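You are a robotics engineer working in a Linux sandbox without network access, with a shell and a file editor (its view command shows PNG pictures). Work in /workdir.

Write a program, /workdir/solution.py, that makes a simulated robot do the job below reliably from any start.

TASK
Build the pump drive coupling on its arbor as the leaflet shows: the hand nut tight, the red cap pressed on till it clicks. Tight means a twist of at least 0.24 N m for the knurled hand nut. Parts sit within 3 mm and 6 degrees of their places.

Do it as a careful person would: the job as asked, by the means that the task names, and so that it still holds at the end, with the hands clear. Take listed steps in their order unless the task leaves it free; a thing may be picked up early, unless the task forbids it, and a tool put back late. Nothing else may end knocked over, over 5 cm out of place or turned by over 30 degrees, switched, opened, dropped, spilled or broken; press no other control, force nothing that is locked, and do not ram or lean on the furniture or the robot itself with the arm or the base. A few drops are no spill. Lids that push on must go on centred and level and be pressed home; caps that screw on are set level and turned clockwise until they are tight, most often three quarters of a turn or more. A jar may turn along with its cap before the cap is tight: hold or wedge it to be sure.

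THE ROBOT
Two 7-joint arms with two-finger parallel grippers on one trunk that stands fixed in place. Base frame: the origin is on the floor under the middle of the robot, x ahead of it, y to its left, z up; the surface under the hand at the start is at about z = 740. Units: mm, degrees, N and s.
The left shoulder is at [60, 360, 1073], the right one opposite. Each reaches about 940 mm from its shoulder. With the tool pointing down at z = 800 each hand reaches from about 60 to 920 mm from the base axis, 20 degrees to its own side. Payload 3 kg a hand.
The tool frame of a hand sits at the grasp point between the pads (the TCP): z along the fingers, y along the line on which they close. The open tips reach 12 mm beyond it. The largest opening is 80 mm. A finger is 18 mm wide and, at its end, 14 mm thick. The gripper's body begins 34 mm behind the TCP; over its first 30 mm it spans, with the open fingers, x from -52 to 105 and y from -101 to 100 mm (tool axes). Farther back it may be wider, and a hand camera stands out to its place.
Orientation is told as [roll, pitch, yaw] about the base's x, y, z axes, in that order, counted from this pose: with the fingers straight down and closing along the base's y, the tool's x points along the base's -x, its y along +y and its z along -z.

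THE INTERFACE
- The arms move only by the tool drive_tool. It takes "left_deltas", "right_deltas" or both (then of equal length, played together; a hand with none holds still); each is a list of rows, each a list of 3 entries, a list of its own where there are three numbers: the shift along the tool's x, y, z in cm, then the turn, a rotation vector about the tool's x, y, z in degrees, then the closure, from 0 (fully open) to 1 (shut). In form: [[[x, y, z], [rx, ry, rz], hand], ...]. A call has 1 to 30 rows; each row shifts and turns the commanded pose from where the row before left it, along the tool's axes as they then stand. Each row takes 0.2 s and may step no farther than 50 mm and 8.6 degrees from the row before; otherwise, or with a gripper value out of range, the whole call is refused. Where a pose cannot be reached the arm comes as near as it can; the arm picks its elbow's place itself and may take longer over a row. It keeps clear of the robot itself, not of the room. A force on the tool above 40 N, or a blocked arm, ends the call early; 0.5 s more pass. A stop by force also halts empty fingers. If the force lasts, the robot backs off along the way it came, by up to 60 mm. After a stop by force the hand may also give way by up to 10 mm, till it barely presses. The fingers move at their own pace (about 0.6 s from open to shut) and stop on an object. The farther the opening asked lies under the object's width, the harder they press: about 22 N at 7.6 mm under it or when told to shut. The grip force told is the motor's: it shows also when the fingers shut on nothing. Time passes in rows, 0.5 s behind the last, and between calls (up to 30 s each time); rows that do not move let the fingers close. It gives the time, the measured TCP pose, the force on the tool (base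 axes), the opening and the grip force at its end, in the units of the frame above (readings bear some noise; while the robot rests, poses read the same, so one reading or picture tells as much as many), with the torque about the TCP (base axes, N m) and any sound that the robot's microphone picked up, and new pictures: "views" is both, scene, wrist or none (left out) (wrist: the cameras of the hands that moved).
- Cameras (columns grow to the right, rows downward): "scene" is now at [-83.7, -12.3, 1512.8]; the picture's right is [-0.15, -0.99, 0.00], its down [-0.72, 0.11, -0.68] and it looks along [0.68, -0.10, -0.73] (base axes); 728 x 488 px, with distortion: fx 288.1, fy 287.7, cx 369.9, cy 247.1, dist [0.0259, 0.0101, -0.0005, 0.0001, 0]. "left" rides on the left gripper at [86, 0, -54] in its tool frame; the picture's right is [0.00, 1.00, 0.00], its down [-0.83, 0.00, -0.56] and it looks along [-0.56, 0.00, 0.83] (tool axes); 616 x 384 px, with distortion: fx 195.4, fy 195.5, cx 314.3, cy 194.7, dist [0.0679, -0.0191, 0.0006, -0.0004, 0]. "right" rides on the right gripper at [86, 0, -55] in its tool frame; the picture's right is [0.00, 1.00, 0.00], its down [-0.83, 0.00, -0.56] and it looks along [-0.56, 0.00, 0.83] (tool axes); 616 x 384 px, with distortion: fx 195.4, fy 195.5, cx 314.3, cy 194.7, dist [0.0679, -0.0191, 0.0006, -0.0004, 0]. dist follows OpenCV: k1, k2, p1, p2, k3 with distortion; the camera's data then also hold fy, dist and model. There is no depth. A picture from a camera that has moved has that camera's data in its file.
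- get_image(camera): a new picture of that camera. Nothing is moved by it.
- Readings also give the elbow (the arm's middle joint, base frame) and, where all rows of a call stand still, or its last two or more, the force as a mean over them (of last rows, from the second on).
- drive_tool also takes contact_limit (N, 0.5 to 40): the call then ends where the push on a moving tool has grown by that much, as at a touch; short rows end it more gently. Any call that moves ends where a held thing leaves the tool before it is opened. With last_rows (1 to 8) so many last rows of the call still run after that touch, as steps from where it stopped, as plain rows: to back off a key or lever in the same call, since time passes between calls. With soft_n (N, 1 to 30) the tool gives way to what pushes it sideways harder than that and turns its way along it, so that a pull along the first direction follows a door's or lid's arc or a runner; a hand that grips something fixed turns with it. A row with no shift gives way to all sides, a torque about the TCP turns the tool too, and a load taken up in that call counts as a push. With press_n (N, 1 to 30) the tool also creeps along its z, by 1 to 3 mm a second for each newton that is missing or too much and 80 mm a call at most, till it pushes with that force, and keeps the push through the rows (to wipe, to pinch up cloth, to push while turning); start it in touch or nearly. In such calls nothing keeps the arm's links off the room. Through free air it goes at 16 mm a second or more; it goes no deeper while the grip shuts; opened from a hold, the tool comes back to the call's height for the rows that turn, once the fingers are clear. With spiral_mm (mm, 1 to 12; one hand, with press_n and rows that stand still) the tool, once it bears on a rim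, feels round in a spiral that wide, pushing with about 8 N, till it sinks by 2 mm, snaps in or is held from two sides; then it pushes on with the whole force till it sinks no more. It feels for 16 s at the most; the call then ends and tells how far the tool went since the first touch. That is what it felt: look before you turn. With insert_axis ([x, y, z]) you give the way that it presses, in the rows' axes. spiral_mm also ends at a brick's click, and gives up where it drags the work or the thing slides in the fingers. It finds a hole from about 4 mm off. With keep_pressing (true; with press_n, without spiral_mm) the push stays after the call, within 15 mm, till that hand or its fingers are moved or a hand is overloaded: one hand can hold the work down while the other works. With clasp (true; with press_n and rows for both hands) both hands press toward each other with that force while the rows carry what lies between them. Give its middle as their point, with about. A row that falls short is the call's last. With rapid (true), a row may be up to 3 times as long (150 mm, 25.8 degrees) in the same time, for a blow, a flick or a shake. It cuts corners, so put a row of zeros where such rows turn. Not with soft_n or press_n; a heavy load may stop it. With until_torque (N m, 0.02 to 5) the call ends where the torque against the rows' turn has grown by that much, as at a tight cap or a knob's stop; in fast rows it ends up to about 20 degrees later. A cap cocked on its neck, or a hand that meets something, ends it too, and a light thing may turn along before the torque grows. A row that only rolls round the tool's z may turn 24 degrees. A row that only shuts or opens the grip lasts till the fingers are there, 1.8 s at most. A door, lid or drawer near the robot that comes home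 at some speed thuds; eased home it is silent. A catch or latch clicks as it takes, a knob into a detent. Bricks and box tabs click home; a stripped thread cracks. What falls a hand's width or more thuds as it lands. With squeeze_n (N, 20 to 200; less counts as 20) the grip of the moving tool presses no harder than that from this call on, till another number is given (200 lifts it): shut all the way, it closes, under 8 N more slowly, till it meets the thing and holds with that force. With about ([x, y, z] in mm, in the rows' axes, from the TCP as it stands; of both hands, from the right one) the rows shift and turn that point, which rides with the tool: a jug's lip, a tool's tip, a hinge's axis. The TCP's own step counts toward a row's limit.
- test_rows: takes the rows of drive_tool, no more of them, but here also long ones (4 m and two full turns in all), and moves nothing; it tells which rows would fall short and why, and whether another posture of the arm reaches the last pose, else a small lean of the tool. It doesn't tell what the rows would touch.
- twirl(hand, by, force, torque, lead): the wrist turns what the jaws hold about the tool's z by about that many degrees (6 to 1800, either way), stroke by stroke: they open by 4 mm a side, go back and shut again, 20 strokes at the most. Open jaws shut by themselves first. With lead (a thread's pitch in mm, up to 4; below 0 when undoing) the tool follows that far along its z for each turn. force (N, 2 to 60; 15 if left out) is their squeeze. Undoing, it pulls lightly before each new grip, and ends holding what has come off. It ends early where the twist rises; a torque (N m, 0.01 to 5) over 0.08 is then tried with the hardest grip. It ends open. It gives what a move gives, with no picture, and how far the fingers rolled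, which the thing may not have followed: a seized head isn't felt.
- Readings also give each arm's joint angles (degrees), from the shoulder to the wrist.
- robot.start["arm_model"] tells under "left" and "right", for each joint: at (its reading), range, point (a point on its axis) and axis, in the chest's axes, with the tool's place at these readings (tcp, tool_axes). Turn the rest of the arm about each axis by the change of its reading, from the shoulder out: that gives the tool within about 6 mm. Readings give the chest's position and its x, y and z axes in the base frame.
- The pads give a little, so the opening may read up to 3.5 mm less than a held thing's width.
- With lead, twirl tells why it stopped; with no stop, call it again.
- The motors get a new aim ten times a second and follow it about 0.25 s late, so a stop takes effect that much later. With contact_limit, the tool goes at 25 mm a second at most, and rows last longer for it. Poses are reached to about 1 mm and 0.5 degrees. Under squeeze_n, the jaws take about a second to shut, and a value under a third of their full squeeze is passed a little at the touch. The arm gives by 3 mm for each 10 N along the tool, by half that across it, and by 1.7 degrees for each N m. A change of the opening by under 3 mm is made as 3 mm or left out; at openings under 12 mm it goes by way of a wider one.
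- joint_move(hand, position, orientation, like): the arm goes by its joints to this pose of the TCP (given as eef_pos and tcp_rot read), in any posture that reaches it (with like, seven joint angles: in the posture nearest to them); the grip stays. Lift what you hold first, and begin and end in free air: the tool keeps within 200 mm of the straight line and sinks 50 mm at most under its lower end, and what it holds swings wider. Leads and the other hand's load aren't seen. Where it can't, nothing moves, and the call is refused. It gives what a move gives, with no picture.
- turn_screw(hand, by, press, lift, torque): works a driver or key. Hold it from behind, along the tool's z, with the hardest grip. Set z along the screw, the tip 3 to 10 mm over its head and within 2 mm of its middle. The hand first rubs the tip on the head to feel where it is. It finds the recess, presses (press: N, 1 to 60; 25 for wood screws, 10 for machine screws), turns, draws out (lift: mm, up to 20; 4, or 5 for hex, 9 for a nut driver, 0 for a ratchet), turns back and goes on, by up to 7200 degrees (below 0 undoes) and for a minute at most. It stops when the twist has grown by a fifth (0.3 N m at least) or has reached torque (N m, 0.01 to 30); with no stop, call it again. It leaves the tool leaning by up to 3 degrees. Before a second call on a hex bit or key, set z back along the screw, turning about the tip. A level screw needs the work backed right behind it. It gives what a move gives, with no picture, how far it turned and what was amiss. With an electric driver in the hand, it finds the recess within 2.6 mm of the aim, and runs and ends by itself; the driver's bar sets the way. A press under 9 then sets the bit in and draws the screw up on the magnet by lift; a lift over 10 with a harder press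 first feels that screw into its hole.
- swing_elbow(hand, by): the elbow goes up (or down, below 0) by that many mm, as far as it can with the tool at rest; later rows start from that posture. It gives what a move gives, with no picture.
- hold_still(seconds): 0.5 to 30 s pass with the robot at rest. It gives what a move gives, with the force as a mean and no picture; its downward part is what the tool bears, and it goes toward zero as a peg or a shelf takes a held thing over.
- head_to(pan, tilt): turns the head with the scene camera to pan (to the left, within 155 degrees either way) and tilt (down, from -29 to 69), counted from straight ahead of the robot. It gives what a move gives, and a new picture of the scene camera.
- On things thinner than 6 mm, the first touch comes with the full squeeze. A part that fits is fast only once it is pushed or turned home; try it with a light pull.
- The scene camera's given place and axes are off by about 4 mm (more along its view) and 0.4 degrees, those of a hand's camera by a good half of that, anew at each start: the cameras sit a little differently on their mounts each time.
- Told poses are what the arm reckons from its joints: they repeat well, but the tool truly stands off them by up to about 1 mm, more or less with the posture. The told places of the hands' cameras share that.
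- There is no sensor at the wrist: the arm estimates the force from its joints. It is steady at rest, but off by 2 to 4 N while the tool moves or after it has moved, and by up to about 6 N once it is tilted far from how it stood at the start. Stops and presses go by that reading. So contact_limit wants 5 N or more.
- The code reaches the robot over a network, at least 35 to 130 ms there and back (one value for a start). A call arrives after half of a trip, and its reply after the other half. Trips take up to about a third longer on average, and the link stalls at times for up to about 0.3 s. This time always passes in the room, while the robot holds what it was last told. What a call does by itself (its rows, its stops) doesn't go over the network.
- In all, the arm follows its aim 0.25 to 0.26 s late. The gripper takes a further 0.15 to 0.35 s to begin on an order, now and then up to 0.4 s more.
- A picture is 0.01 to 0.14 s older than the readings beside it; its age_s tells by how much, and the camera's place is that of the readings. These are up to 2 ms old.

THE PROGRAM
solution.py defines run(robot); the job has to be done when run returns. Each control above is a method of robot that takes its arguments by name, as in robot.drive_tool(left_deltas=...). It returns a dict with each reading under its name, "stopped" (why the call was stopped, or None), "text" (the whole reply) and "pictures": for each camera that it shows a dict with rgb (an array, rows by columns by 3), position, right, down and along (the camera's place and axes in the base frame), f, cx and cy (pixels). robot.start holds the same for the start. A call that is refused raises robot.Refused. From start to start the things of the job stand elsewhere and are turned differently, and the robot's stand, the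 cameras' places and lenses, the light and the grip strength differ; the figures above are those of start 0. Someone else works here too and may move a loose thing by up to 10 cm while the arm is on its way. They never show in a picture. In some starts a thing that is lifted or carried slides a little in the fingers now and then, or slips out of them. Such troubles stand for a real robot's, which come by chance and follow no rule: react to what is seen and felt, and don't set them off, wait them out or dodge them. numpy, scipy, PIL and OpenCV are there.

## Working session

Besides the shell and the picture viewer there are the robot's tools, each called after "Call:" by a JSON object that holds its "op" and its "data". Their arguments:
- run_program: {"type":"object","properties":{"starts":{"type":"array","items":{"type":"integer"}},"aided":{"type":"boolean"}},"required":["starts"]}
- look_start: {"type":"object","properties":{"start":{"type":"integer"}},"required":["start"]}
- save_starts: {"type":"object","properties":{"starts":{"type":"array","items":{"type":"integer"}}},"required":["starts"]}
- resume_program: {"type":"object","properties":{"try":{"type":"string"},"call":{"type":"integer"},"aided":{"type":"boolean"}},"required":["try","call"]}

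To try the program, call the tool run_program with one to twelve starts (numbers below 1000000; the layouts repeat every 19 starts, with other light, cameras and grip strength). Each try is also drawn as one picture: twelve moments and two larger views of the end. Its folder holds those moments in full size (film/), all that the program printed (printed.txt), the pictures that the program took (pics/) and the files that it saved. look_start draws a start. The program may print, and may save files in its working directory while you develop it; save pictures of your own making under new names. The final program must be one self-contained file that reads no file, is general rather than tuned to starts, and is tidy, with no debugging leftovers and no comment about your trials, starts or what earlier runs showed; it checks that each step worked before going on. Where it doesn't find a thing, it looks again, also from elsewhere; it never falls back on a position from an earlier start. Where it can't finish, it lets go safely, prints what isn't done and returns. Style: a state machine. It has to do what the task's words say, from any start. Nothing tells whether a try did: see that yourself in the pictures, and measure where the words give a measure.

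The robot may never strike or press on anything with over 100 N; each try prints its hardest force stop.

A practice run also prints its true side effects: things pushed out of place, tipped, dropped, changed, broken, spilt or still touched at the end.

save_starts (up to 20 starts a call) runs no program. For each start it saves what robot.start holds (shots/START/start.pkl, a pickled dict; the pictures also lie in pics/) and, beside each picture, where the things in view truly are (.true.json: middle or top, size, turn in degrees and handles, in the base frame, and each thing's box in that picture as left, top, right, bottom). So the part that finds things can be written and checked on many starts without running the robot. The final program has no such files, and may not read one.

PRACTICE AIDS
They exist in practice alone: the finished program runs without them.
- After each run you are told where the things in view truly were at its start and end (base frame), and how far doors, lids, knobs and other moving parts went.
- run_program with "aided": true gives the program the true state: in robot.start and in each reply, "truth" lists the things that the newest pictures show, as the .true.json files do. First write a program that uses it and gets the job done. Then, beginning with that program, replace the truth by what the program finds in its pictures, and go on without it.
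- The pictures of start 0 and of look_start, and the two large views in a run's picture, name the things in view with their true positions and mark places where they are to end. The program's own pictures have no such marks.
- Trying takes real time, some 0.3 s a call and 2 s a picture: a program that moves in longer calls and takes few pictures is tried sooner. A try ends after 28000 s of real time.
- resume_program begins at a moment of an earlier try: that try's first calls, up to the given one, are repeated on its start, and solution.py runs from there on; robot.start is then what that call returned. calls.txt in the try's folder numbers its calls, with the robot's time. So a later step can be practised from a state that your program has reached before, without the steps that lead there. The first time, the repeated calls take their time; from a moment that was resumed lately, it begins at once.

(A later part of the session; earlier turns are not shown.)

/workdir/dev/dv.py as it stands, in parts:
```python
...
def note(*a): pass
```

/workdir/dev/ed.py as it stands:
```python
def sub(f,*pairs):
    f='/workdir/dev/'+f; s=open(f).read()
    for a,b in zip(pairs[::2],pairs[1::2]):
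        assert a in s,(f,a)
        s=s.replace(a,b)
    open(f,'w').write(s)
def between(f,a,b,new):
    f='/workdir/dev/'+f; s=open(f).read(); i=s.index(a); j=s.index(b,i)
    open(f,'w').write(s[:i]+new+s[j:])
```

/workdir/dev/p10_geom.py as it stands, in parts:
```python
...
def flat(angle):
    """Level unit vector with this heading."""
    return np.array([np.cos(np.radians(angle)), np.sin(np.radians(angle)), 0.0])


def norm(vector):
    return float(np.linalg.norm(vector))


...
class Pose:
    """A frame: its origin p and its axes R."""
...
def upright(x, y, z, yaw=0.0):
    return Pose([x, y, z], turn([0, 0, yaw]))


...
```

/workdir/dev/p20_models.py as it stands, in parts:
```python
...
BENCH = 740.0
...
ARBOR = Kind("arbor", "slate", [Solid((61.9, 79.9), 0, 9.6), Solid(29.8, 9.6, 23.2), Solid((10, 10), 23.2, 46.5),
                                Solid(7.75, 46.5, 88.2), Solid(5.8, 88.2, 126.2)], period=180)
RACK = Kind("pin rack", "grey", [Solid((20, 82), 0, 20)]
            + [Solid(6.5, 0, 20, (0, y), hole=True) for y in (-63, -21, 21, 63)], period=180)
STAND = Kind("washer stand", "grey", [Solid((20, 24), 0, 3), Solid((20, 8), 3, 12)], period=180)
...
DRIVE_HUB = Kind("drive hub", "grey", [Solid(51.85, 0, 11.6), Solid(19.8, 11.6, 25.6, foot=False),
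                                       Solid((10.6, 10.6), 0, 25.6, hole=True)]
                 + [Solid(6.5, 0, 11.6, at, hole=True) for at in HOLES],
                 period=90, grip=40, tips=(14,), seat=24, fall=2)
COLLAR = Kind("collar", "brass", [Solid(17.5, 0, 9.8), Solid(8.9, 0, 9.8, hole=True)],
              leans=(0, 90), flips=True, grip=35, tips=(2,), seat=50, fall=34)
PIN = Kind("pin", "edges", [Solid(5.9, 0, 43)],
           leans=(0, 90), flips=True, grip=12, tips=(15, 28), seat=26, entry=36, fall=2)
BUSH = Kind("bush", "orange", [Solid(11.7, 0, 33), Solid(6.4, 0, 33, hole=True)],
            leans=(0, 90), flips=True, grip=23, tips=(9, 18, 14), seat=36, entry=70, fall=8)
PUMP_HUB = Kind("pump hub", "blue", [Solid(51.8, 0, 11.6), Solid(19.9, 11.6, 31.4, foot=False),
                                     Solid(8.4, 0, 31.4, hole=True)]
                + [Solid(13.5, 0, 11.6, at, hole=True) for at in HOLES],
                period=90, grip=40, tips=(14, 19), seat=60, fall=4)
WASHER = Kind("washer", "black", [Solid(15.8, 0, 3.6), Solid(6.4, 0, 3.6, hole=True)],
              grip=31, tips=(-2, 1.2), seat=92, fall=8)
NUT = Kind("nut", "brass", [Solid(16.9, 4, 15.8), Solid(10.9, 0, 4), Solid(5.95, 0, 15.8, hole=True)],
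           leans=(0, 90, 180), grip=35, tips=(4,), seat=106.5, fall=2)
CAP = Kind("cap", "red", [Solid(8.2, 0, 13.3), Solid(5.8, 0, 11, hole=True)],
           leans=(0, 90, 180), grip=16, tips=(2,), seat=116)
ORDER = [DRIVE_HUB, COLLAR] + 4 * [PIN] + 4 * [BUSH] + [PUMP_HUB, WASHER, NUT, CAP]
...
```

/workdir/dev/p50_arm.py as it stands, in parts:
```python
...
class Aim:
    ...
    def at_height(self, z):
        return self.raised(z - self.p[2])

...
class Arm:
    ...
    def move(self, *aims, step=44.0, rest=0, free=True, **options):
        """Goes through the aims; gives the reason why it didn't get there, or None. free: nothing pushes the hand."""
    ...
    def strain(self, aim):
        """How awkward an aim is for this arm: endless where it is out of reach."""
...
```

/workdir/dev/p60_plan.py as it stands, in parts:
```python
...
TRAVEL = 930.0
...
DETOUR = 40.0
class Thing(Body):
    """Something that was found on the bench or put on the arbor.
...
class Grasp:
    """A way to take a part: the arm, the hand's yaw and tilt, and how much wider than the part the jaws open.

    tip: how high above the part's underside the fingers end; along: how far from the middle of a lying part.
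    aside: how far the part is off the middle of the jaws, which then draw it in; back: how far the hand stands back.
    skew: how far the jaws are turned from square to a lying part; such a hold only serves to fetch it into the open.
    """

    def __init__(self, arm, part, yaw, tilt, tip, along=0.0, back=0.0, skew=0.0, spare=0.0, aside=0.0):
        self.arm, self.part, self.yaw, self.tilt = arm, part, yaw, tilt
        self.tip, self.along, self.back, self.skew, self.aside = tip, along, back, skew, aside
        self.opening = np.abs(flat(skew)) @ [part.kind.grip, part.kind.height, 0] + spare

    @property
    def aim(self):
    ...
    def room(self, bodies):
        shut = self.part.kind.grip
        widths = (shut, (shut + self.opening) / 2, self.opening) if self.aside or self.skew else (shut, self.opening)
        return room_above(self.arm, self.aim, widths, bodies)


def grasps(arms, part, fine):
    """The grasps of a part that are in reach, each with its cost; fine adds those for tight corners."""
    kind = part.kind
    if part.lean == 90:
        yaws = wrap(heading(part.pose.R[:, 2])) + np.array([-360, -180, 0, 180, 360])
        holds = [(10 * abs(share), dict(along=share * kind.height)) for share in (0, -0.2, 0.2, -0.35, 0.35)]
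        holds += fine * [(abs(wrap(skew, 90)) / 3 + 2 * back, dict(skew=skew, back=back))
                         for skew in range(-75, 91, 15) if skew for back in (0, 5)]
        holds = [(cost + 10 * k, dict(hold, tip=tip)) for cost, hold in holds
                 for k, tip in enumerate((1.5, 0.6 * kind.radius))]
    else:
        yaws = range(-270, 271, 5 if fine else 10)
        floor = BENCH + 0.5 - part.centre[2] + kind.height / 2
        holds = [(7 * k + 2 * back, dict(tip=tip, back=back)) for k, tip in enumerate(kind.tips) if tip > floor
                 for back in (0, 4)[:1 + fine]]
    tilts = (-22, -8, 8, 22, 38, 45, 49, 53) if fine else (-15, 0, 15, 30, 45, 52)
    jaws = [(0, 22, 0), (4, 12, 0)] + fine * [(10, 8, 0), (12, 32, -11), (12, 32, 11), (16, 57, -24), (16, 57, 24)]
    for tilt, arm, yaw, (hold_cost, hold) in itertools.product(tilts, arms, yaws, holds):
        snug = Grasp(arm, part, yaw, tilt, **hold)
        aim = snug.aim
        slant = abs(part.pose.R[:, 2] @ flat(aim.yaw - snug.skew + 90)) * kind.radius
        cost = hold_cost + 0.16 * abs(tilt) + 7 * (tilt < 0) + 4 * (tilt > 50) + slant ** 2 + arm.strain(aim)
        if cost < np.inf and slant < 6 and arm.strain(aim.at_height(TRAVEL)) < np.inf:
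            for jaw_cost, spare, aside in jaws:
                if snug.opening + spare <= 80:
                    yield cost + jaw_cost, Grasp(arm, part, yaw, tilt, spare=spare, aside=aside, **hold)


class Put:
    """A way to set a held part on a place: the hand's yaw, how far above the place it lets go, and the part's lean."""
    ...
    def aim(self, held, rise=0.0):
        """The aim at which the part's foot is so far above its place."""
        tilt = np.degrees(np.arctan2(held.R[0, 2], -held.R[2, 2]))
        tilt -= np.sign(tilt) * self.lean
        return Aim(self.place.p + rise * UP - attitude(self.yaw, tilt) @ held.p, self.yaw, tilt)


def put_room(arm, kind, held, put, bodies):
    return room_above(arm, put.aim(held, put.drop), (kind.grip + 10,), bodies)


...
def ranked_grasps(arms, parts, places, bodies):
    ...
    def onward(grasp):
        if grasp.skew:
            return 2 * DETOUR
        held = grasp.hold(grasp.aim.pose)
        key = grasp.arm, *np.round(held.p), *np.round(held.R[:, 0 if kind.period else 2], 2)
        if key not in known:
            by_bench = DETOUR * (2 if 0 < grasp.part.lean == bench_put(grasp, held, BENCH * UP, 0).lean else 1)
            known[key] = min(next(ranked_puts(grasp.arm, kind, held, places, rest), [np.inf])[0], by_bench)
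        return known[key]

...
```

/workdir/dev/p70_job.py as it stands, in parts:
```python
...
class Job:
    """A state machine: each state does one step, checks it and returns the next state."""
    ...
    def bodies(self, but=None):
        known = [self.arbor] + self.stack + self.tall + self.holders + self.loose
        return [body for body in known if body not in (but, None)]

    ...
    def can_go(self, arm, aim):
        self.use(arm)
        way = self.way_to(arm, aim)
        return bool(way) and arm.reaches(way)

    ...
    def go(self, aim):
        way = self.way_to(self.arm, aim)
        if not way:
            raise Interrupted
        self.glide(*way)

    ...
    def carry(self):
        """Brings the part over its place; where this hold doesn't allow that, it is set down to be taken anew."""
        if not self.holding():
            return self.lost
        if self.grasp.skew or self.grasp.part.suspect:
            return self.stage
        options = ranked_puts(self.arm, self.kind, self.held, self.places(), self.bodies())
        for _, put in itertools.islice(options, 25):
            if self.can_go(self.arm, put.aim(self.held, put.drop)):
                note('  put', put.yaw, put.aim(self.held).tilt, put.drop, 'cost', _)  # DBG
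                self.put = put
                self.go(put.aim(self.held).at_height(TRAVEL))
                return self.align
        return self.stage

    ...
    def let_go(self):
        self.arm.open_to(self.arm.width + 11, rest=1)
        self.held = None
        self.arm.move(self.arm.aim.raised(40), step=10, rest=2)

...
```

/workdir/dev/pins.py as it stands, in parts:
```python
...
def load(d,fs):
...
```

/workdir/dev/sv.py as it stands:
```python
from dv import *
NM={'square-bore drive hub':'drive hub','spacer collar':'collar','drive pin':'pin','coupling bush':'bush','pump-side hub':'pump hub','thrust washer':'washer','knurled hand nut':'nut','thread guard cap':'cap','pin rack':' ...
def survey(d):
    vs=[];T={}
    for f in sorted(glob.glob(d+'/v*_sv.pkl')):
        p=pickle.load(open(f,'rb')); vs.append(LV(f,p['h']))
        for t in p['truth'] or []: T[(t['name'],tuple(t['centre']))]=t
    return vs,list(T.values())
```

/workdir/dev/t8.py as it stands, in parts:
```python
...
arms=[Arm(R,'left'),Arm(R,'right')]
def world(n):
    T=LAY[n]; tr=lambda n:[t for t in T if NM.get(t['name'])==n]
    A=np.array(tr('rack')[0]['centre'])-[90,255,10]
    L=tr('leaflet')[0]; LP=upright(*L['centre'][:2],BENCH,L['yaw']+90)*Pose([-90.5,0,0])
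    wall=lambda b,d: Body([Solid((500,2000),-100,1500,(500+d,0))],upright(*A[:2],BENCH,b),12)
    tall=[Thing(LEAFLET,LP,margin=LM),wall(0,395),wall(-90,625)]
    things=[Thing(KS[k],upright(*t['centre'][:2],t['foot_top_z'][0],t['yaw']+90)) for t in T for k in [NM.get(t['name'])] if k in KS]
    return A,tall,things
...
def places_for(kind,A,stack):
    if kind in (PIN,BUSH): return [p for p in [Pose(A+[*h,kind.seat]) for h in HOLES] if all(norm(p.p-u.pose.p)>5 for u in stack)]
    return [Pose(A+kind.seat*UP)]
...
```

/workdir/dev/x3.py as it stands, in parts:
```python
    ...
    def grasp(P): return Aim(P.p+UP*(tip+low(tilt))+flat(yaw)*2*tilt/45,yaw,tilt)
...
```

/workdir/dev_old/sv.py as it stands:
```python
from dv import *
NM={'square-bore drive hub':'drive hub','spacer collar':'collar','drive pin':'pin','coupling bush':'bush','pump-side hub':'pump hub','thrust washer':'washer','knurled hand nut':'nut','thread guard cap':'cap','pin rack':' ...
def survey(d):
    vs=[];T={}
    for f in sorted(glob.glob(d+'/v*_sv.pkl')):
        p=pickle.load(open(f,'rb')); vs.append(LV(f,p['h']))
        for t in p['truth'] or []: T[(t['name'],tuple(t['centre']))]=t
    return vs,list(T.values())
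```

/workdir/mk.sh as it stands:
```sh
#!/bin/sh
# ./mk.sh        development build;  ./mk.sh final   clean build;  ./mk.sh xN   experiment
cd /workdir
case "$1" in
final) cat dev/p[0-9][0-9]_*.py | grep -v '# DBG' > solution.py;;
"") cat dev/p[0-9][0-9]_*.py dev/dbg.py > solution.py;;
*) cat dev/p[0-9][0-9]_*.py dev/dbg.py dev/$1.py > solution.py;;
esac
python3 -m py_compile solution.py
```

Call:
{"op": "run_program", "data": {"starts": [127,128,129,130,131,132,133,134,135,136,137,138]}}

```text
start 127: the program ran to its end; ended at 970 s after 429 calls; force stops 0; side effects: none; picture: runs/045_start127/film.png
truly, at the start (base frame, mm): drive pin middle [604.0, 165.0, 762.0], turned -94.0 degrees; coupling bush middle [652.0, -508.0, 757.0], turned 112.0 degrees; drive pin middle [724.0, 254.0, 762.0], turned -11.0 degrees; coupling bush middle [836.0, -330.0, 757.0], turned -161.0 degrees; drive pin middle [703.0, 51.0, 762.0], turned 105.0 degrees; coupling bush middle [663.0, -424.0, 757.0], turned 119.0 degrees; drive pin middle [944.0, 265.0, 762.0], turned 176.0 degrees; coupling bush middle [856.0, -451.0, 757.0], turned -130.0 degrees; square-bore drive hub middle [521.0, 38.0, 753.0], turned 163.0 degrees; spacer collar middle [686.0, 386.0, 745.0], turned 132.0 degrees; pump-side hub middle [740.0, -214.0, 756.0], turned -129.0 degrees; thrust washer middle [498.0, -351.0, 754.0], turned -74.0 degrees; knurled hand nut middle [798.0, -49.0, 748.0], turned 24.0 degrees; thread guard cap middle [847.0, 76.0, 747.0], turned 50.0 degrees; washer stand middle [498.0, -351.0, 746.0], turned -74.0 degrees
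truly, at the end (base frame, mm): drive pin middle [711.0, -91.0, 788.0], turned 25.0 degrees; coupling bush middle [711.0, -91.0, 793.0], turned 26.0 degrees; drive pin middle [659.0, -91.0, 788.0], turned -161.0 degrees; coupling bush middle [712.0, -39.0, 793.0], turned 90.0 degrees; drive pin middle [712.0, -39.0, 788.0], turned -116.0 degrees; coupling bush middle [659.0, -91.0, 793.0], turned -87.0 degrees; drive pin middle [659.0, -39.0, 788.0], turned 146.0 degrees; coupling bush middle [659.0, -39.0, 793.0], turned -135.0 degrees; square-bore drive hub middle [685.0, -65.0, 777.0], turned 179.0 degrees; pump-side hub middle [685.0, -65.0, 816.0], turned -90.0 degrees; knurled hand nut middle [685.0, -65.0, 844.0], turned -148.0 degrees; thread guard cap middle [685.0, -65.0, 863.0], turned 81.0 degrees
The bush has slipped out of the fingers; looking for it.
The coupling is built.

start 128: the program ran to its end; ended at 770 s after 348 calls; force stops 0; side effects: none; picture: runs/045_start128/film.png
truly, at the start (base frame, mm): drive pin middle [598.0, 249.0, 762.0], turned 0.0 degrees; coupling bush middle [604.0, -311.0, 757.0], turned -33.0 degrees; drive pin middle [557.0, 193.0, 762.0], turned 49.0 degrees; coupling bush middle [749.0, -92.0, 757.0], turned 58.0 degrees; drive pin middle [764.0, 25.0, 762.0], turned -1.0 degrees; coupling bush middle [703.0, -422.0, 757.0], turned 88.0 degrees; drive pin middle [500.0, 372.0, 762.0], turned 55.0 degrees; coupling bush middle [681.0, -230.0, 757.0], turned -159.0 degrees; square-bore drive hub middle [824.0, 344.0, 753.0], turned -101.0 degrees; spacer collar middle [449.0, 206.0, 745.0], turned -87.0 degrees; pump-side hub middle [778.0, -309.0, 756.0], turned -5.0 degrees;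 thrust washer middle [597.0, -176.0, 754.0], turned -98.0 degrees; knurled hand nut middle [524.0, 22.0, 748.0], turned -84.0 degrees; thread guard cap middle [777.0, 78.0, 747.0], turned 91.0 degrees; washer stand middle [597.0, -176.0, 746.0], turned -98.0 degrees; coupling leaflet middle [929.0, 35.0, 873.0], turned -90.0 degrees
truly, at the end (base frame, mm): drive pin middle [609.0, 9.0, 788.0], turned -90.0 degrees; coupling bush middle [662.0, 9.0, 793.0], turned -113.0 degrees; coupling bush middle [609.0, 9.0, 793.0], turned 113.0 degrees; drive pin middle [608.0, 61.0, 788.0], turned -50.0 degrees; coupling bush middle [661.0, 62.0, 793.0], turned 79.0 degrees; drive pin middle [661.0, 61.0, 788.0], turned 124.0 degrees; coupling bush middle [608.0, 61.0, 793.0], turned -83.0 degrees; square-bore drive hub middle [635.0, 35.0, 777.0], turned -180.0 degrees; pump-side hub middle [635.0, 35.0, 816.0], turned 1.0 degrees; thrust washer middle [635.0, 36.0, 834.0], turned 15.0 degrees; knurled hand nut middle [635.0, 35.0, 844.0], turned 146.0 degrees; thread guard cap middle [635.0, 35.0, 863.0], turned 38.0 degrees
The coupling is built.

start 129: the program ran to its end; ended at 1045 s after 481 calls; force stops 0; side effects: none; picture: runs/045_start129/film.png
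truly, at the start (base frame, mm): drive pin middle [792.0, 210.0, 762.0], turned 116.0 degrees; coupling bush middle [947.0, -373.0, 757.0], turned 55.0 degrees; drive pin middle [599.0, 58.0, 762.0], turned 175.0 degrees; coupling bush middle [772.0, -88.0, 757.0], turned -95.0 degrees; drive pin middle [658.0, 37.0, 762.0], turned 34.0 degrees; coupling bush middle [782.0, -398.0, 757.0], turned 39.0 degrees; drive pin middle [621.0, 210.0, 762.0], turned 173.0 degrees; coupling bush middle [633.0, -304.0, 757.0], turned -100.0 degrees; square-bore drive hub middle [430.0, 45.0, 753.0], turned -76.0 degrees; spacer collar middle [427.0, 156.0, 745.0], turned -160.0 degrees; pump-side hub middle [487.0, -281.0, 756.0], turned -149.0 degrees; thrust washer middle [578.0, -457.0, 754.0], turned -85.0 degrees; knurled hand nut middle [760.0, -160.0, 748.0], turned -105.0 degrees; thread guard cap middle [783.0, 140.0, 747.0], turned -88.0 degrees; pin rack middle [725.0, 140.0, 750.0], turned -90.0 degrees; inlet dust cap middle [625.0, 460.0, 748.0], turned -90.0 degrees
truly, at the end (base frame, mm): drive pin middle [610.0, -88.0, 788.0], turned 76.0 degrees; coupling bush middle [608.0, -140.0, 793.0], turned 120.0 degrees; drive pin middle [662.0, -89.0, 788.0], turned 97.0 degrees; coupling bush middle [609.0, -88.0, 793.0], turned -126.0 degrees; drive pin middle [661.0, -142.0, 788.0], turned -126.0 degrees; coupling bush middle [662.0, -89.0, 793.0], turned 0.0 degrees; drive pin middle [608.0, -140.0, 788.0], turned 90.0 degrees; coupling bush middle [661.0, -141.0, 793.0], turned -180.0 degrees; square-bore drive hub middle [635.0, -115.0, 777.0], turned -92.0 degrees; pump-side hub middle [635.0, -115.0, 816.0], turned -91.0 degrees; thrust washer middle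 [635.0, -115.0, 834.0], turned 22.0 degrees; knurled hand nut middle [635.0, -115.0, 844.0], turned -131.0 degrees; thread guard cap middle [635.0, -115.0, 863.0], turned -68.0 degrees
The pump hub has slipped out of the fingers; looking for it.
A move ended early; planning anew.
The washer has slipped out of the fingers; looking for it.
The coupling is built.

start 130: the program ran to its end; ended at 969 s after 438 calls; force stops 0; side effects: none; picture: runs/045_start130/film.png
truly, at the start (base frame, mm): drive pin middle [723.0, 279.0, 762.0], turned -76.0 degrees; coupling bush middle [756.0, -73.0, 757.0], turned 10.0 degrees; drive pin middle [542.0, 52.0, 762.0], turned -79.0 degrees; coupling bush middle [655.0, -91.0, 757.0], turned -90.0 degrees; drive pin middle [792.0, 38.0, 762.0], turned 155.0 degrees; coupling bush middle [759.0, -293.0, 757.0], turned 180.0 degrees; drive pin middle [597.0, 377.0, 762.0], turned -100.0 degrees; coupling bush middle [820.0, -139.0, 757.0], turned -127.0 degrees; square-bore drive hub middle [634.0, 275.0, 753.0], turned 92.0 degrees; spacer collar middle [503.0, 398.0, 745.0], turned 159.0 degrees; pump-side hub middle [555.0, -108.0, 756.0], turned -118.0 degrees; thrust washer middle [673.0, -199.0, 754.0], turned -103.0 degrees; knurled hand nut middle [755.0, -214.0, 748.0], turned 140.0 degrees; thread guard cap middle [837.0, 338.0, 747.0], turned -104.0 degrees
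truly, at the end (base frame, mm): drive pin middle [658.0, 60.0, 788.0], turned 162.0 degrees; coupling bush middle [660.0, 112.0, 793.0], turned 9.0 degrees; coupling bush middle [712.0, 110.0, 793.0], turned 129.0 degrees; drive pin middle [660.0, 112.0, 788.0], turned 115.0 degrees; coupling bush middle [710.0, 58.0, 793.0], turned 67.0 degrees; drive pin middle [712.0, 110.0, 788.0], turned -1.0 degrees; coupling bush middle [658.0, 59.0, 793.0], turned 117.0 degrees; square-bore drive hub middle [685.0, 85.0, 777.0], turned 88.0 degrees; pump-side hub middle [685.0, 85.0, 816.0], turned -92.0 degrees; thrust washer middle [685.0, 85.0, 834.0], turned 9.0 degrees; knurled hand nut middle [685.0, 85.0, 844.0], turned 89.0 degrees; thread guard cap middle [685.0, 85.0, 863.0], turned -166.0 degrees
The collar has slipped out of the fingers; looking for it.
The bush has slipped out of the fingers; looking for it.
The coupling is built.

start 131: the program ran to its end; ended at 888 s after 398 calls; force stops 0; side effects: none; picture: runs/045_start131/film.png
truly, at the start (base frame, mm): drive pin middle [638.0, 253.0, 762.0], turned 82.0 degrees; coupling bush middle [685.0, -204.0, 757.0], turned -152.0 degrees; drive pin middle [720.0, -44.0, 762.0], turned 178.0 degrees; coupling bush middle [777.0, -192.0, 757.0], turned -64.0 degrees; drive pin middle [763.0, 58.0, 762.0], turned 113.0 degrees; coupling bush middle [456.0, 131.0, 757.0], turned 170.0 degrees; drive pin middle [752.0, 125.0, 762.0], turned 115.0 degrees; coupling bush middle [764.0, -352.0, 757.0], turned 166.0 degrees; square-bore drive hub middle [376.0, 245.0, 753.0], turned 165.0 degrees; spacer collar middle [798.0, 336.0, 745.0], turned -65.0 degrees; pump-side hub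 middle [617.0, -72.0, 756.0], turned 11.0 degrees; thrust washer middle [536.0, -203.0, 754.0], turned -123.0 degrees; knurled hand nut middle [834.0, -305.0, 748.0], turned -22.0 degrees; thread guard cap middle [767.0, 182.0, 747.0], turned -9.0 degrees; washer stand middle [536.0, -203.0, 746.0], turned -123.0 degrees; pin rack middle [725.0, 340.0, 750.0], turned -90.0 degrees
truly, at the end (base frame, mm): coupling bush middle [661.0, 112.0, 793.0], turned 82.0 degrees; drive pin middle [609.0, 111.0, 788.0], turned -162.0 degrees; coupling bush middle [609.0, 59.0, 793.0], turned -14.0 degrees; drive pin middle [609.0, 59.0, 788.0], turned 104.0 degrees; coupling bush middle [661.0, 60.0, 793.0], turned -179.0 degrees; drive pin middle [661.0, 111.0, 788.0], turned -85.0 degrees; coupling bush middle [609.0, 111.0, 793.0], turned -135.0 degrees; square-bore drive hub middle [635.0, 85.0, 777.0], turned 90.0 degrees; pump-side hub middle [635.0, 85.0, 816.0], turned 90.0 degrees; thrust washer middle [635.0, 85.0, 834.0], turned -169.0 degrees; knurled hand nut middle [635.0, 85.0, 844.0], turned -83.0 degrees; thread guard cap middle [635.0, 85.0, 863.0], turned -73.0 degrees
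The coupling is built.

start 132: the program ran to its end; ended at 1131 s after 494 calls; force stops 0; side effects: none; picture: runs/045_start132/film.png
truly, at the start (base frame, mm): drive pin middle [770.0, 67.0, 762.0], turned 137.0 degrees; coupling bush middle [696.0, -172.0, 757.0], turned 147.0 degrees; drive pin middle [505.0, 301.0, 762.0], turned -44.0 degrees; coupling bush middle [761.0, -360.0, 757.0], turned -108.0 degrees; drive pin middle [728.0, 237.0, 762.0], turned 58.0 degrees; coupling bush middle [762.0, 27.0, 757.0], turned -179.0 degrees; drive pin middle [632.0, -103.0, 762.0], turned -107.0 degrees; coupling bush middle [887.0, -396.0, 757.0], turned 5.0 degrees; square-bore drive hub middle [888.0, 323.0, 753.0], turned 85.0 degrees; spacer collar middle [660.0, 318.0, 745.0], turned 88.0 degrees; pump-side hub middle [420.0, -174.0, 756.0], turned -118.0 degrees; thrust washer middle [668.0, -283.0, 754.0], turned -121.0 degrees; knurled hand nut middle [539.0, -205.0, 748.0], turned -96.0 degrees; thread guard cap middle [717.0, 327.0, 747.0], turned -114.0 degrees; washer stand middle [668.0, -283.0, 746.0], turned -121.0 degrees; pin rack middle [775.0, 240.0, 750.0], turned -90.0 degrees
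truly, at the end (base frame, mm): drive pin middle [660.0, 12.0, 788.0], turned 56.0 degrees; coupling bush middle [711.0, -42.0, 793.0], turned 27.0 degrees; coupling bush middle [711.0, 11.0, 793.0], turned -119.0 degrees; coupling bush middle [659.0, -40.0, 793.0], turned -154.0 degrees; drive pin middle [711.0, -42.0, 788.0], turned 109.0 degrees; coupling bush middle [962.0, -413.0, 757.0], turned 2.0 degrees; square-bore drive hub middle [685.0, -15.0, 777.0], turned 89.0 degrees; spacer collar middle [685.0, -15.0, 795.0], turned -3.0 degrees; pump-side hub middle [420.0, -174.0, 756.0], turned -118.0 degrees; thrust washer middle [668.0, -283.0, 754.0], turned -121.0 degrees; knurled hand nut middle [539.0, -205.0, 748.0], turned -96.0 degrees; thread guard cap middle [717.0, 327.0, 747.0], turned -114.0 degrees
The bush could not be taken where it was seen; looking again.
Not done: bush, pump hub, washer, nut, cap (8 tries to find the part where a hand can take it failed).

start 133: the program ran to its end; ended at 859 s after 386 calls; force stops 0; side effects: none; picture: runs/045_start133/film.png
truly, at the start (base frame, mm): drive pin middle [761.0, -117.0, 762.0], turned -132.0 degrees; coupling bush middle [554.0, -218.0, 757.0], turned 105.0 degrees; drive pin middle [662.0, 15.0, 762.0], turned -90.0 degrees; coupling bush middle [749.0, -57.0, 757.0], turned 65.0 degrees; drive pin middle [627.0, 174.0, 762.0], turned -58.0 degrees; coupling bush middle [827.0, -422.0, 757.0], turned -90.0 degrees; drive pin middle [464.0, -88.0, 762.0], turned -160.0 degrees; coupling bush middle [486.0, -396.0, 757.0], turned -148.0 degrees; square-bore drive hub middle [557.0, 62.0, 753.0], turned 66.0 degrees; spacer collar middle [639.0, 235.0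, 745.0], turned 168.0 degrees; pump-side hub middle [682.0, -439.0, 756.0], turned -179.0 degrees; thrust washer middle [642.0, -346.0, 754.0], turned -85.0 degrees; knurled hand nut middle [661.0, -275.0, 748.0], turned 8.0 degrees; thread guard cap middle [785.0, 229.0, 747.0], turned -105.0 degrees; pin rack middle [725.0, 140.0, 750.0], turned -90.0 degrees; washer stand middle [642.0, -346.0, 746.0], turned -85.0 degrees
truly, at the end (base frame, mm): drive pin middle [609.0, -141.0, 788.0], turned -73.0 degrees; coupling bush middle [662.0, -140.0, 793.0], turned 26.0 degrees; coupling bush middle [609.0, -89.0, 793.0], turned -165.0 degrees; drive pin middle [609.0, -89.0, 788.0], turned 152.0 degrees; coupling bush middle [609.0, -141.0, 793.0], turned 65.0 degrees; drive pin middle [661.0, -88.0, 788.0], turned -178.0 degrees; coupling bush middle [661.0, -89.0, 793.0], turned -157.0 degrees; square-bore drive hub middle [635.0, -115.0, 777.0], turned 0.0 degrees; pump-side hub middle [635.0, -115.0, 816.0], turned -180.0 degrees; thrust washer middle [635.0, -114.0, 834.0], turned 9.0 degrees; knurled hand nut middle [635.0, -115.0, 844.0], turned -41.0 degrees; thread guard cap middle [635.0, -115.0, 863.0], turned -165.0 degrees
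The coupling is built.

start 134: the program ran to its end; ended at 861 s after 392 calls; force stops 0; side effects: none; picture: runs/045_start134/film.png
truly, at the start (base frame, mm): drive pin middle [668.0, 287.0, 762.0], turned 124.0 degrees; coupling bush middle [602.0, -383.0, 757.0], turned 82.0 degrees; drive pin middle [727.0, 101.0, 762.0], turned 77.0 degrees; coupling bush middle [765.0, 42.0, 757.0], turned 19.0 degrees; drive pin middle [391.0, 250.0, 762.0], turned 34.0 degrees; coupling bush middle [596.0, -103.0, 757.0], turned 10.0 degrees; drive pin middle [797.0, 278.0, 762.0], turned -138.0 degrees; coupling bush middle [720.0, -79.0, 757.0], turned -109.0 degrees; square-bore drive hub middle [523.0, 192.0, 753.0], turned -150.0 degrees; spacer collar middle [514.0, -18.0, 745.0], turned -149.0 degrees; pump-side hub middle [713.0, -210.0, 756.0], turned 161.0 degrees; thrust washer middle [487.0, -248.0, 754.0], turned -95.0 degrees; knurled hand nut middle [494.0, -135.0, 748.0], turned -141.0 degrees; thread guard cap middle [626.0, 216.0, 747.0], turned -179.0 degrees; washer stand middle [487.0, -248.0, 746.0], turned -95.0 degrees
truly, at the end (base frame, mm): coupling bush middle [661.0, 9.0, 793.0], turned 11.0 degrees; drive pin middle [609.0, 9.0, 788.0], turned 139.0 degrees; coupling bush middle [609.0, 9.0, 793.0], turned 37.0 degrees; drive pin middle [661.0, 61.0, 788.0], turned 124.0 degrees; coupling bush middle [661.0, 62.0, 793.0], turned 171.0 degrees; drive pin middle [608.0, 62.0, 788.0], turned 60.0 degrees; coupling bush middle [608.0, 61.0, 793.0], turned -79.0 degrees; square-bore drive hub middle [635.0, 36.0, 777.0], turned 180.0 degrees; pump-side hub middle [635.0, 35.0, 816.0], turned -179.0 degrees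; thrust washer middle [635.0, 35.0, 834.0], turned 19.0 degrees; knurled hand nut middle [635.0, 35.0, 844.0], turned 166.0 degrees; thread guard cap middle [635.0, 35.0, 863.0], turned 165.0 degrees
The coupling is built.

start 135: the program ran to its end; ended at 1292 s after 564 calls; force stops 0; side effects: none; picture: runs/045_start135/film.png
truly, at the start (base frame, mm): drive pin middle [757.0, 47.0, 762.0], turned 89.0 degrees; coupling bush middle [680.0, -341.0, 757.0], turned -133.0 degrees; drive pin middle [756.0, 12.0, 762.0], turned -37.0 degrees; coupling bush middle [573.0, -290.0, 757.0], turned -111.0 degrees; drive pin middle [570.0, 137.0, 762.0], turned 133.0 degrees; coupling bush middle [788.0, -252.0, 757.0], turned 0.0 degrees; drive pin middle [788.0, 124.0, 762.0], turned -86.0 degrees; coupling bush middle [783.0, -380.0, 757.0], turned -70.0 degrees; square-bore drive hub middle [836.0, 267.0, 753.0], turned -60.0 degrees; spacer collar middle [590.0, 82.0, 745.0], turned -165.0 degrees; pump-side hub middle [428.0, -91.0, 756.0], turned -134.0 degrees; thrust washer middle [501.0, -370.0, 754.0], turned -60.0 degrees; knurled hand nut middle [658.0, -278.0, 748.0], turned 156.0 degrees; thread guard cap middle [454.0, 84.0, 747.0], turned 34.0 degrees; washer stand middle [501.0, -370.0, 746.0], turned -60.0 degrees; pin rack middle [725.0, 190.0, 750.0], turned -90.0 degrees
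truly, at the end (base frame, mm): coupling bush middle [660.0, -92.0, 793.0], turned 118.0 degrees; coupling bush middle [662.0, -40.0, 793.0], turned -121.0 degrees; drive pin middle [662.0, -40.0, 788.0], turned 62.0 degrees; coupling bush middle [608.0, -90.0, 793.0], turned -45.0 degrees; drive pin middle [610.0, -38.0, 788.0], turned -138.0 degrees; coupling bush middle [610.0, -38.0, 793.0], turned 2.0 degrees; square-bore drive hub middle [635.0, -65.0, 777.0], turned 88.0 degrees; spacer collar middle [635.0, -65.0, 795.0], turned 172.0 degrees; pump-side hub middle [635.0, -65.0, 816.0], turned -93.0 degrees; knurled hand nut middle [635.0, -65.0, 844.0], turned 105.0 degrees; thread guard cap middle [635.0, -65.0, 863.0], turned 5.0 degrees
The pin has slipped out of the fingers; looking for it.
The bush has slipped out of the fingers; looking for it.
The pump hub has slipped out of the fingers; looking for it.
The coupling is built.

start 136: the program ran to its end; ended at 942 s after 412 calls; force stops 0; side effects: none; picture: runs/045_start136/film.png
truly, at the start (base frame, mm): drive pin middle [632.0, 62.0, 762.0], turned -21.0 degrees; coupling bush middle [772.0, -165.0, 757.0], turned -131.0 degrees; drive pin middle [701.0, 61.0, 762.0], turned -102.0 degrees; coupling bush middle [708.0, -291.0, 757.0], turned 6.0 degrees; drive pin middle [574.0, 355.0, 762.0], turned 177.0 degrees; coupling bush middle [795.0, -344.0, 757.0], turned 18.0 degrees; drive pin middle [631.0, 100.0, 762.0], turned 66.0 degrees; coupling bush middle [791.0, -412.0, 757.0], turned -135.0 degrees; square-bore drive hub middle [524.0, 29.0, 753.0], turned 54.0 degrees; spacer collar middle [543.0, 244.0, 745.0], turned 135.0 degrees; pump-side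 hub middle [515.0, -211.0, 756.0], turned -157.0 degrees; thrust washer middle [702.0, -420.0, 754.0], turned -76.0 degrees; knurled hand nut middle [743.0, -228.0, 748.0], turned 120.0 degrees; thread guard cap middle [665.0, 132.0, 747.0], turned -151.0 degrees; pin rack middle [775.0, 190.0, 750.0], turned -90.0 degrees; washer stand middle [702.0, -420.0, 746.0], turned -76.0 degrees
truly, at the end (base frame, mm): drive pin middle [712.0, -91.0, 788.0], turned 156.0 degrees; coupling bush middle [659.0, -91.0, 793.0], turned -66.0 degrees; drive pin middle [659.0, -39.0, 788.0], turned -132.0 degrees; coupling bush middle [712.0, -91.0, 793.0], turned -162.0 degrees; drive pin middle [711.0, -39.0, 788.0], turned -102.0 degrees; coupling bush middle [659.0, -39.0, 793.0], turned 23.0 degrees; coupling bush middle [711.0, -39.0, 793.0], turned 177.0 degrees; square-bore drive hub middle [685.0, -65.0, 777.0], turned 0.0 degrees; pump-side hub middle [685.0, -65.0, 816.0], turned -89.0 degrees; thrust washer middle [685.0, -66.0, 834.0], turned 14.0 degrees; knurled hand nut middle [685.0, -65.0, 844.0], turned 80.0 degrees; thread guard cap middle [685.0, -65.0, 863.0], turned 171.0 degrees
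The bush could not be taken where it was seen; looking again.
The coupling is built.

start 137: the program ran to its end; ended at 841 s after 381 calls; force stops 0; side effects: none; picture: runs/045_start137/film.png
truly, at the start (base frame, mm): drive pin middle [719.0, 180.0, 762.0], turned -37.0 degrees; coupling bush middle [572.0, -118.0, 757.0], turned -76.0 degrees; drive pin middle [750.0, 131.0, 762.0], turned 53.0 degrees; coupling bush middle [539.0, -266.0, 757.0], turned 163.0 degrees; drive pin middle [658.0, 387.0, 762.0], turned 76.0 degrees; coupling bush middle [757.0, 23.0, 757.0], turned 163.0 degrees; drive pin middle [504.0, 196.0, 762.0], turned 38.0 degrees; coupling bush middle [673.0, -108.0, 757.0], turned -180.0 degrees; square-bore drive hub middle [424.0, 341.0, 753.0], turned 13.0 degrees; spacer collar middle [664.0, 474.0, 745.0], turned 152.0 degrees; pump-side hub middle [449.0, 70.0, 756.0], turned 163.0 degrees; thrust washer middle [649.0, -250.0, 754.0], turned -92.0 degrees; knurled hand nut middle [499.0, -75.0, 748.0], turned 156.0 degrees; thread guard cap middle [668.0, 344.0, 747.0], turned 13.0 degrees; pin rack middle [725.0, 340.0, 750.0], turned -90.0 degrees; washer stand middle [649.0, -250.0, 746.0], turned -92.0 degrees
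truly, at the end (base frame, mm): drive pin middle [610.0, 59.0, 788.0], turned -96.0 degrees; coupling bush middle [662.0, 59.0, 793.0], turned -14.0 degrees; drive pin middle [609.0, 110.0, 788.0], turned -127.0 degrees; coupling bush middle [609.0, 111.0, 793.0], turned -121.0 degrees; drive pin middle [661.0, 112.0, 788.0], turned 147.0 degrees; coupling bush middle [609.0, 59.0, 793.0], turned -167.0 degrees; coupling bush middle [660.0, 112.0, 793.0], turned 22.0 degrees; square-bore drive hub middle [635.0, 85.0, 777.0], turned 1.0 degrees; pump-side hub middle [635.0, 85.0, 816.0], turned -179.0 degrees; thrust washer middle [634.0, 86.0, 834.0], turned 12.0 degrees; knurled hand nut middle [635.0, 85.0, 844.0], turned 71.0 degrees; thread guard cap middle [635.0, 85.0, 863.0], turned -59.0 degrees
The coupling is built.

start 138: the program ran to its end; ended at 1212 s after 543 calls; force stops 0; side effects: none; picture: runs/045_start138/film.png
truly, at the start (base frame, mm): drive pin middle [679.0, 366.0, 762.0], turned -130.0 degrees; coupling bush middle [741.0, -248.0, 757.0], turned -156.0 degrees; drive pin middle [740.0, 118.0, 762.0], turned 80.0 degrees; coupling bush middle [783.0, -197.0, 757.0], turned -94.0 degrees; drive pin middle [745.0, -123.0, 762.0], turned 57.0 degrees; coupling bush middle [633.0, -435.0, 757.0], turned 70.0 degrees; drive pin middle [745.0, -41.0, 762.0], turned 15.0 degrees; coupling bush middle [737.0, -411.0, 757.0], turned -102.0 degrees; square-bore drive hub middle [577.0, 214.0, 753.0], turned 35.0 degrees; spacer collar middle [524.0, -41.0, 745.0], turned 164.0 degrees; pump-side hub middle [616.0, -214.0, 756.0], turned 163.0 degrees; thrust washer middle [582.0, -361.0, 754.0], turned -92.0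 degrees; knurled hand nut middle [461.0, -113.0, 748.0], turned 132.0 degrees; thread guard cap middle [759.0, 56.0, 747.0], turned -173.0 degrees; washer stand middle [582.0, -361.0, 746.0], turned -92.0 degrees
truly, at the end (base frame, mm): drive pin middle [661.0, 11.0, 788.0], turned -59.0 degrees; coupling bush middle [609.0, 11.0, 793.0], turned -64.0 degrees; drive pin middle [609.0, -41.0, 788.0], turned 79.0 degrees; coupling bush middle [609.0, -41.0, 793.0], turned 104.0 degrees; coupling bush middle [661.0, 11.0, 793.0], turned 91.0 degrees; drive pin middle [609.0, 12.0, 788.0], turned 15.0 degrees; coupling bush middle [662.0, -41.0, 793.0], turned -173.0 degrees; square-bore drive hub middle [635.0, -15.0, 777.0], turned 0.0 degrees; pump-side hub middle [635.0, -15.0, 816.0], turned -180.0 degrees; thrust washer middle [635.0, -14.0, 834.0], turned -17.0 degrees; knurled hand nut middle [635.0, -15.0, 844.0], turned 146.0 degrees; thread guard cap middle [635.0, -15.0, 863.0], turned 122.0 degrees
The nut has slipped out of the fingers; looking for it.
The nut has slipped out of the fingers; looking for it.
The coupling is built.
```

View /workdir/runs/045_start132/film.png

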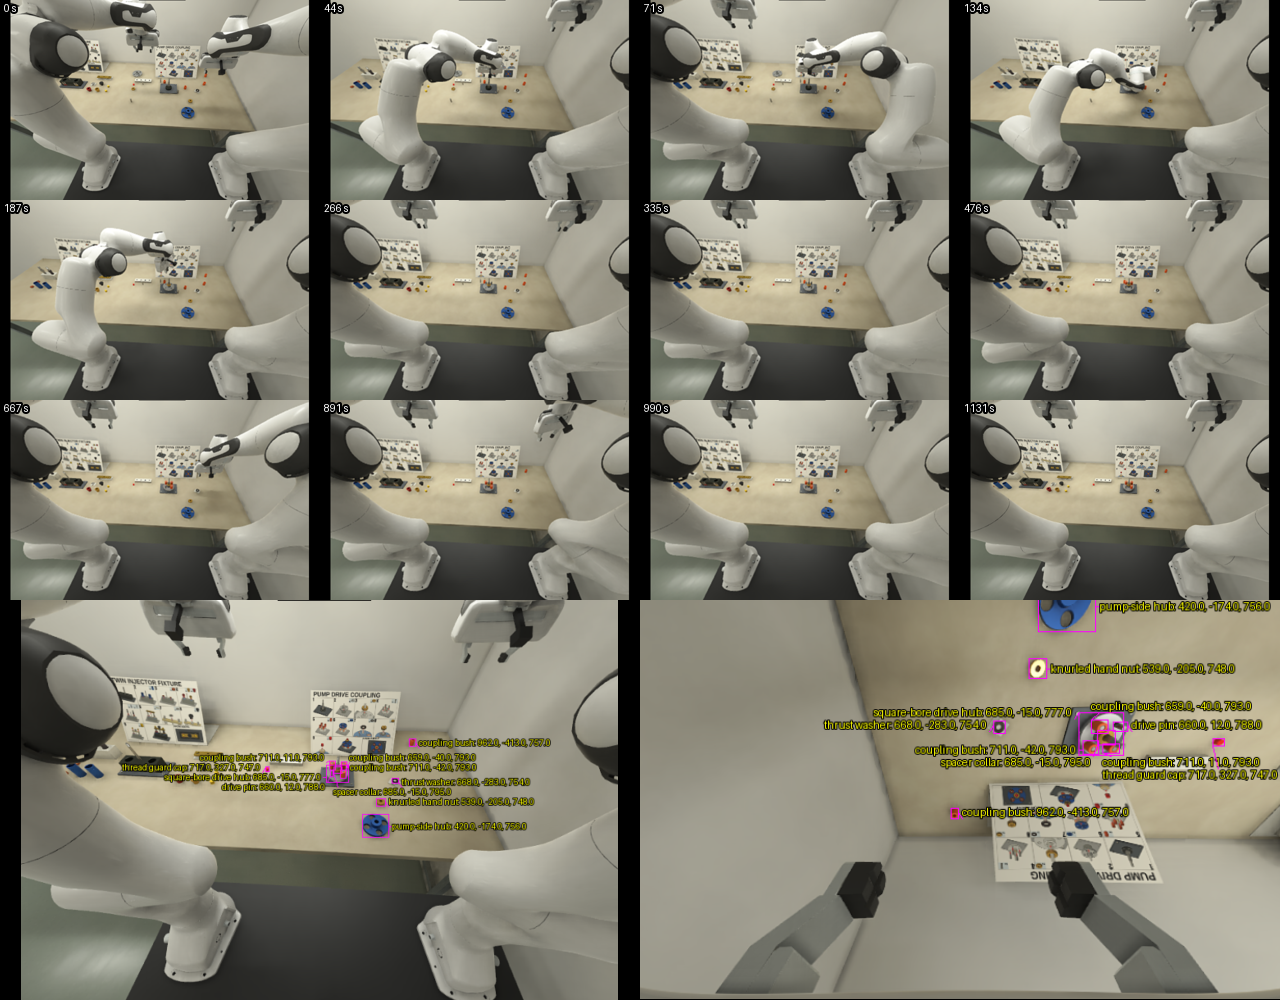

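```bash
cd /workdir/dev; cat > t17.py <<'E'
from t8 import *
A,tall,things=world(132%19); tall[0].margin=3
stack=[Thing(ARBOR,Pose(A),margin=1)]
for k in ORDER[:9]: stack.append(Thing(k,places_for(k,A,stack)[0],margin=1))
others=[t for t in things if t.kind in (RACK,STAND,PUMP_HUB,WASHER,NUT,CAP)]
for kind in (BUSH,PIN,CAP,NUT,COLLAR,DRIVE_HUB,PUMP_HUB):
  for x in range(935,985,2):
    part=Thing(kind,upright(x,-413,740,0)); B=tall+stack+others+[part]
    ok=[g for fine in (0,1) for c,g in grasps(arms[1:],part,fine) if g.opening==kind.grip+22 and not g.aside]
    ok=[g for g in ok if g.room([b for b in B if b is not part])>0]
    if not ok: break
    last=ok
  print(kind.name,'none from',x,'R',round(norm([x-60,53])),[(g.yaw,g.tilt,g.tip,g.back) for g in last[:5]])
E
python3 t17.py; python3 - <<'E'
import pickle,glob,numpy as np
S=pickle.load(open(glob.glob('/workdir/shots/*/start.pkl')[0],'rb'))
m=S['arm_model']['right']
print(np.round(m['point'],1)); print(np.round(m['axis'],2)); print(m['range'],m['at'],m['tcp'])
E
```

```text
bush none from 959 R 901 [(175, 45, 18, 4), (180, 45, 18, 4), (175, 49, 18, 4), (175, 49, 14, 4), (180, 49, 18, 4)]
pin none from 963 R 905 [(175, 49, 28, 4), (180, 49, 28, 4), (185, 49, 28, 4), (175, 53, 28, 4), (180, 53, 28, 4)]
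cap none from 955 R 897 [(175, 49, 2, 4), (180, 49, 2, 4)]
nut none from 955 R 897 [(175, 49, 4, 4), (180, 49, 4, 4), (185, 49, 4, 4), (175, 53, 4, 4), (180, 53, 4, 4)]
collar none from 955 R 897 [(175, 49, 2, 4), (180, 49, 2, 4)]
drive hub none from 959 R 901 [(175, 49, 14, 4), (180, 49, 14, 4), (175, 53, 14, 4), (180, 53, 14, 4)]
pump hub none from 961 R 903 [(175, 49, 19, 4), (180, 49, 19, 4), (175, 53, 19, 4), (180, 53, 19, 4)]
[[  60.  -360.     0. ]
 [  60.  -360.     0. ]
 [ -11.1 -367.4  307.8]
 [  67.5 -350.6  326.4]
 [ 448.8 -272.5  273.7]
 [ 448.8 -272.5  273.7]
 [ 535.2 -255.3  166.8]]
[[ 0.    0.    1.  ]
 [-0.1   0.99  0.  ]
 [-0.23 -0.02  0.97]
 [-0.2   0.98 -0.02]
 [ 0.92  0.18 -0.34]
 [-0.2   0.98 -0.  ]
 [ 0.   -0.   -1.  ]]
[[-164.0, 164.0], [-99.0, 99.0], [-164.0, 164.0], [6.0, 174.0], [-164.0, 164.0], [-33.0, 179.0], [-209.0, 119.0]] [5.91, -13.08, 6.0, 122.85, 1.41, 70.08, 11.22] [535.4, -255.3, 66.8]
```

```bash
cd /workdir/dev; PYTHONPATH=. python3 - <<'E'
from ed import *
sub('p60_plan.py','''    skew: how far the jaws are turned from square to a lying part; such a hold only serves to fetch it into the open.
''','''    skew: how far the jaws are turned from square to a lying part.
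    A skew hold, or one by the fingers' very corners, is makeshift: it only serves to fetch the part into the open.
''','''        self.opening = np.abs(flat(skew)) @ [part.kind.grip, part.kind.height, 0] + spare
''','''        self.opening = np.abs(flat(skew)) @ [part.kind.grip, part.kind.height, 0] + spare
        self.makeshift = bool(skew) or back > 5
''','''                 for back in (0, 4)[:1 + fine]]
''','''                 for back in (0, 4, 7.5, 10)[:1 + 3 * fine] if back < max(5, kind.height - tip - 3)]
''','''fine adds those for tight corners."""''','''fine adds those for tight and far corners."""''',
'''        if cost < np.inf and slant < 6 and arm.strain(aim.at_height(TRAVEL)) < np.inf:
''','''        on_pads = snug.back <= 5 or 30 < tilt < 50
        if cost < np.inf and slant < 6 and on_pads and arm.strain(aim.at_height(TRAVEL)) < np.inf:
''','''        if grasp.skew:
            return 2 * DETOUR''','''        if grasp.makeshift:
            return 2 * DETOUR''')
sub('p70_job.py','if self.grasp.skew or self.grasp.part.suspect','if self.grasp.makeshift or self.grasp.part.suspect')
E
cat > x10.py <<'E'

# experiment: the first take of each part is by the fingers' corners
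_grasps=grasps
_done=collections.Counter()
_choose=Job.choose
def grasps(arms,part,fine):
    n=len(JOB.stack)
    force=JOB.tries["get a hold that suits the place",n]==0 and JOB.tries["get at the part",n]<2 and part.lean==0 and part.kind not in (COLLAR,WASHER) and n not in (4,5,8,9)
    want=10 if part.kind in (PIN,BUSH,PUMP_HUB) and n not in (3,7) else 7.5
    for c,g in _grasps(arms,part,fine):
        if not force or (g.back==want and g.tilt==49): yield c,g
def choose(self):
    global JOB
    JOB=self
    return _choose(self)
Job.choose=choose
E
cd ..; ./mk.sh x10; cd dev; sed -i 's/^for kind in/for kind in/' t17.py; cd ..; ./mk.sh; cd dev; python3 t17.py; cd ..; ./mk.sh x10
```

```text
bush none from 965 R 907 [(175, 45, 18, 10), (180, 45, 18, 10), (175, 49, 18, 10), (175, 49, 14, 10), (180, 49, 18, 10)]
pin none from 969 R 911 [(175, 49, 28, 10), (180, 49, 28, 10), (185, 49, 28, 10)]
cap none from 957 R 899 [(175, 45, 2, 7.5), (180, 45, 2, 7.5), (175, 49, 2, 7.5), (180, 49, 2, 7.5), (185, 49, 2, 7.5)]
nut none from 959 R 901 [(175, 49, 4, 7.5), (180, 49, 4, 7.5)]
collar none from 955 R 897 [(175, 49, 2, 4), (180, 49, 2, 4)]
drive hub none from 961 R 903 [(175, 45, 14, 7.5), (180, 45, 14, 7.5), (175, 49, 14, 7.5), (180, 49, 14, 7.5), (185, 49, 14, 7.5)]
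pump hub none from 965 R 907 [(175, 49, 14, 10), (180, 49, 14, 10)]
```

```bash
cd /workdir/dev; cat >> x10.py <<'E'
_set_down=Job.set_down
def set_down(self):
    arm=self.arm
    if self.kind in (BUSH,PIN) and arm.name=='right' and self.grasp.back==10 and not _done[self.kind]:
        _done[self.kind]+=1
        put=Put(Pose([962 if self.kind is BUSH else 965,-413,BENCH]),177)
        note('  FAR',put.aim(self.held).p,put_room(arm,self.kind,self.held,put,self.bodies()),arm.strain(put.aim(self.held)))
        if put_room(arm,self.kind,self.held,put,self.bodies())>0 and self.can_go(arm,put.aim(self.held)):
            self.go(put.aim(self.held,30))
            arm.move(put.aim(self.held,-0.5),step=5,free=False,contact_limit=7)
            part=Thing(self.kind,arm.pose*self.held,support=0.5); self.fallen[self.kind]=part.centre
            self.let_go(); note('  FAR set',part.centre)
            return part
    return _set_down(self)
Job.set_down=set_down
E
cd ..; ./mk.sh x10
```

```text
(no output)
```

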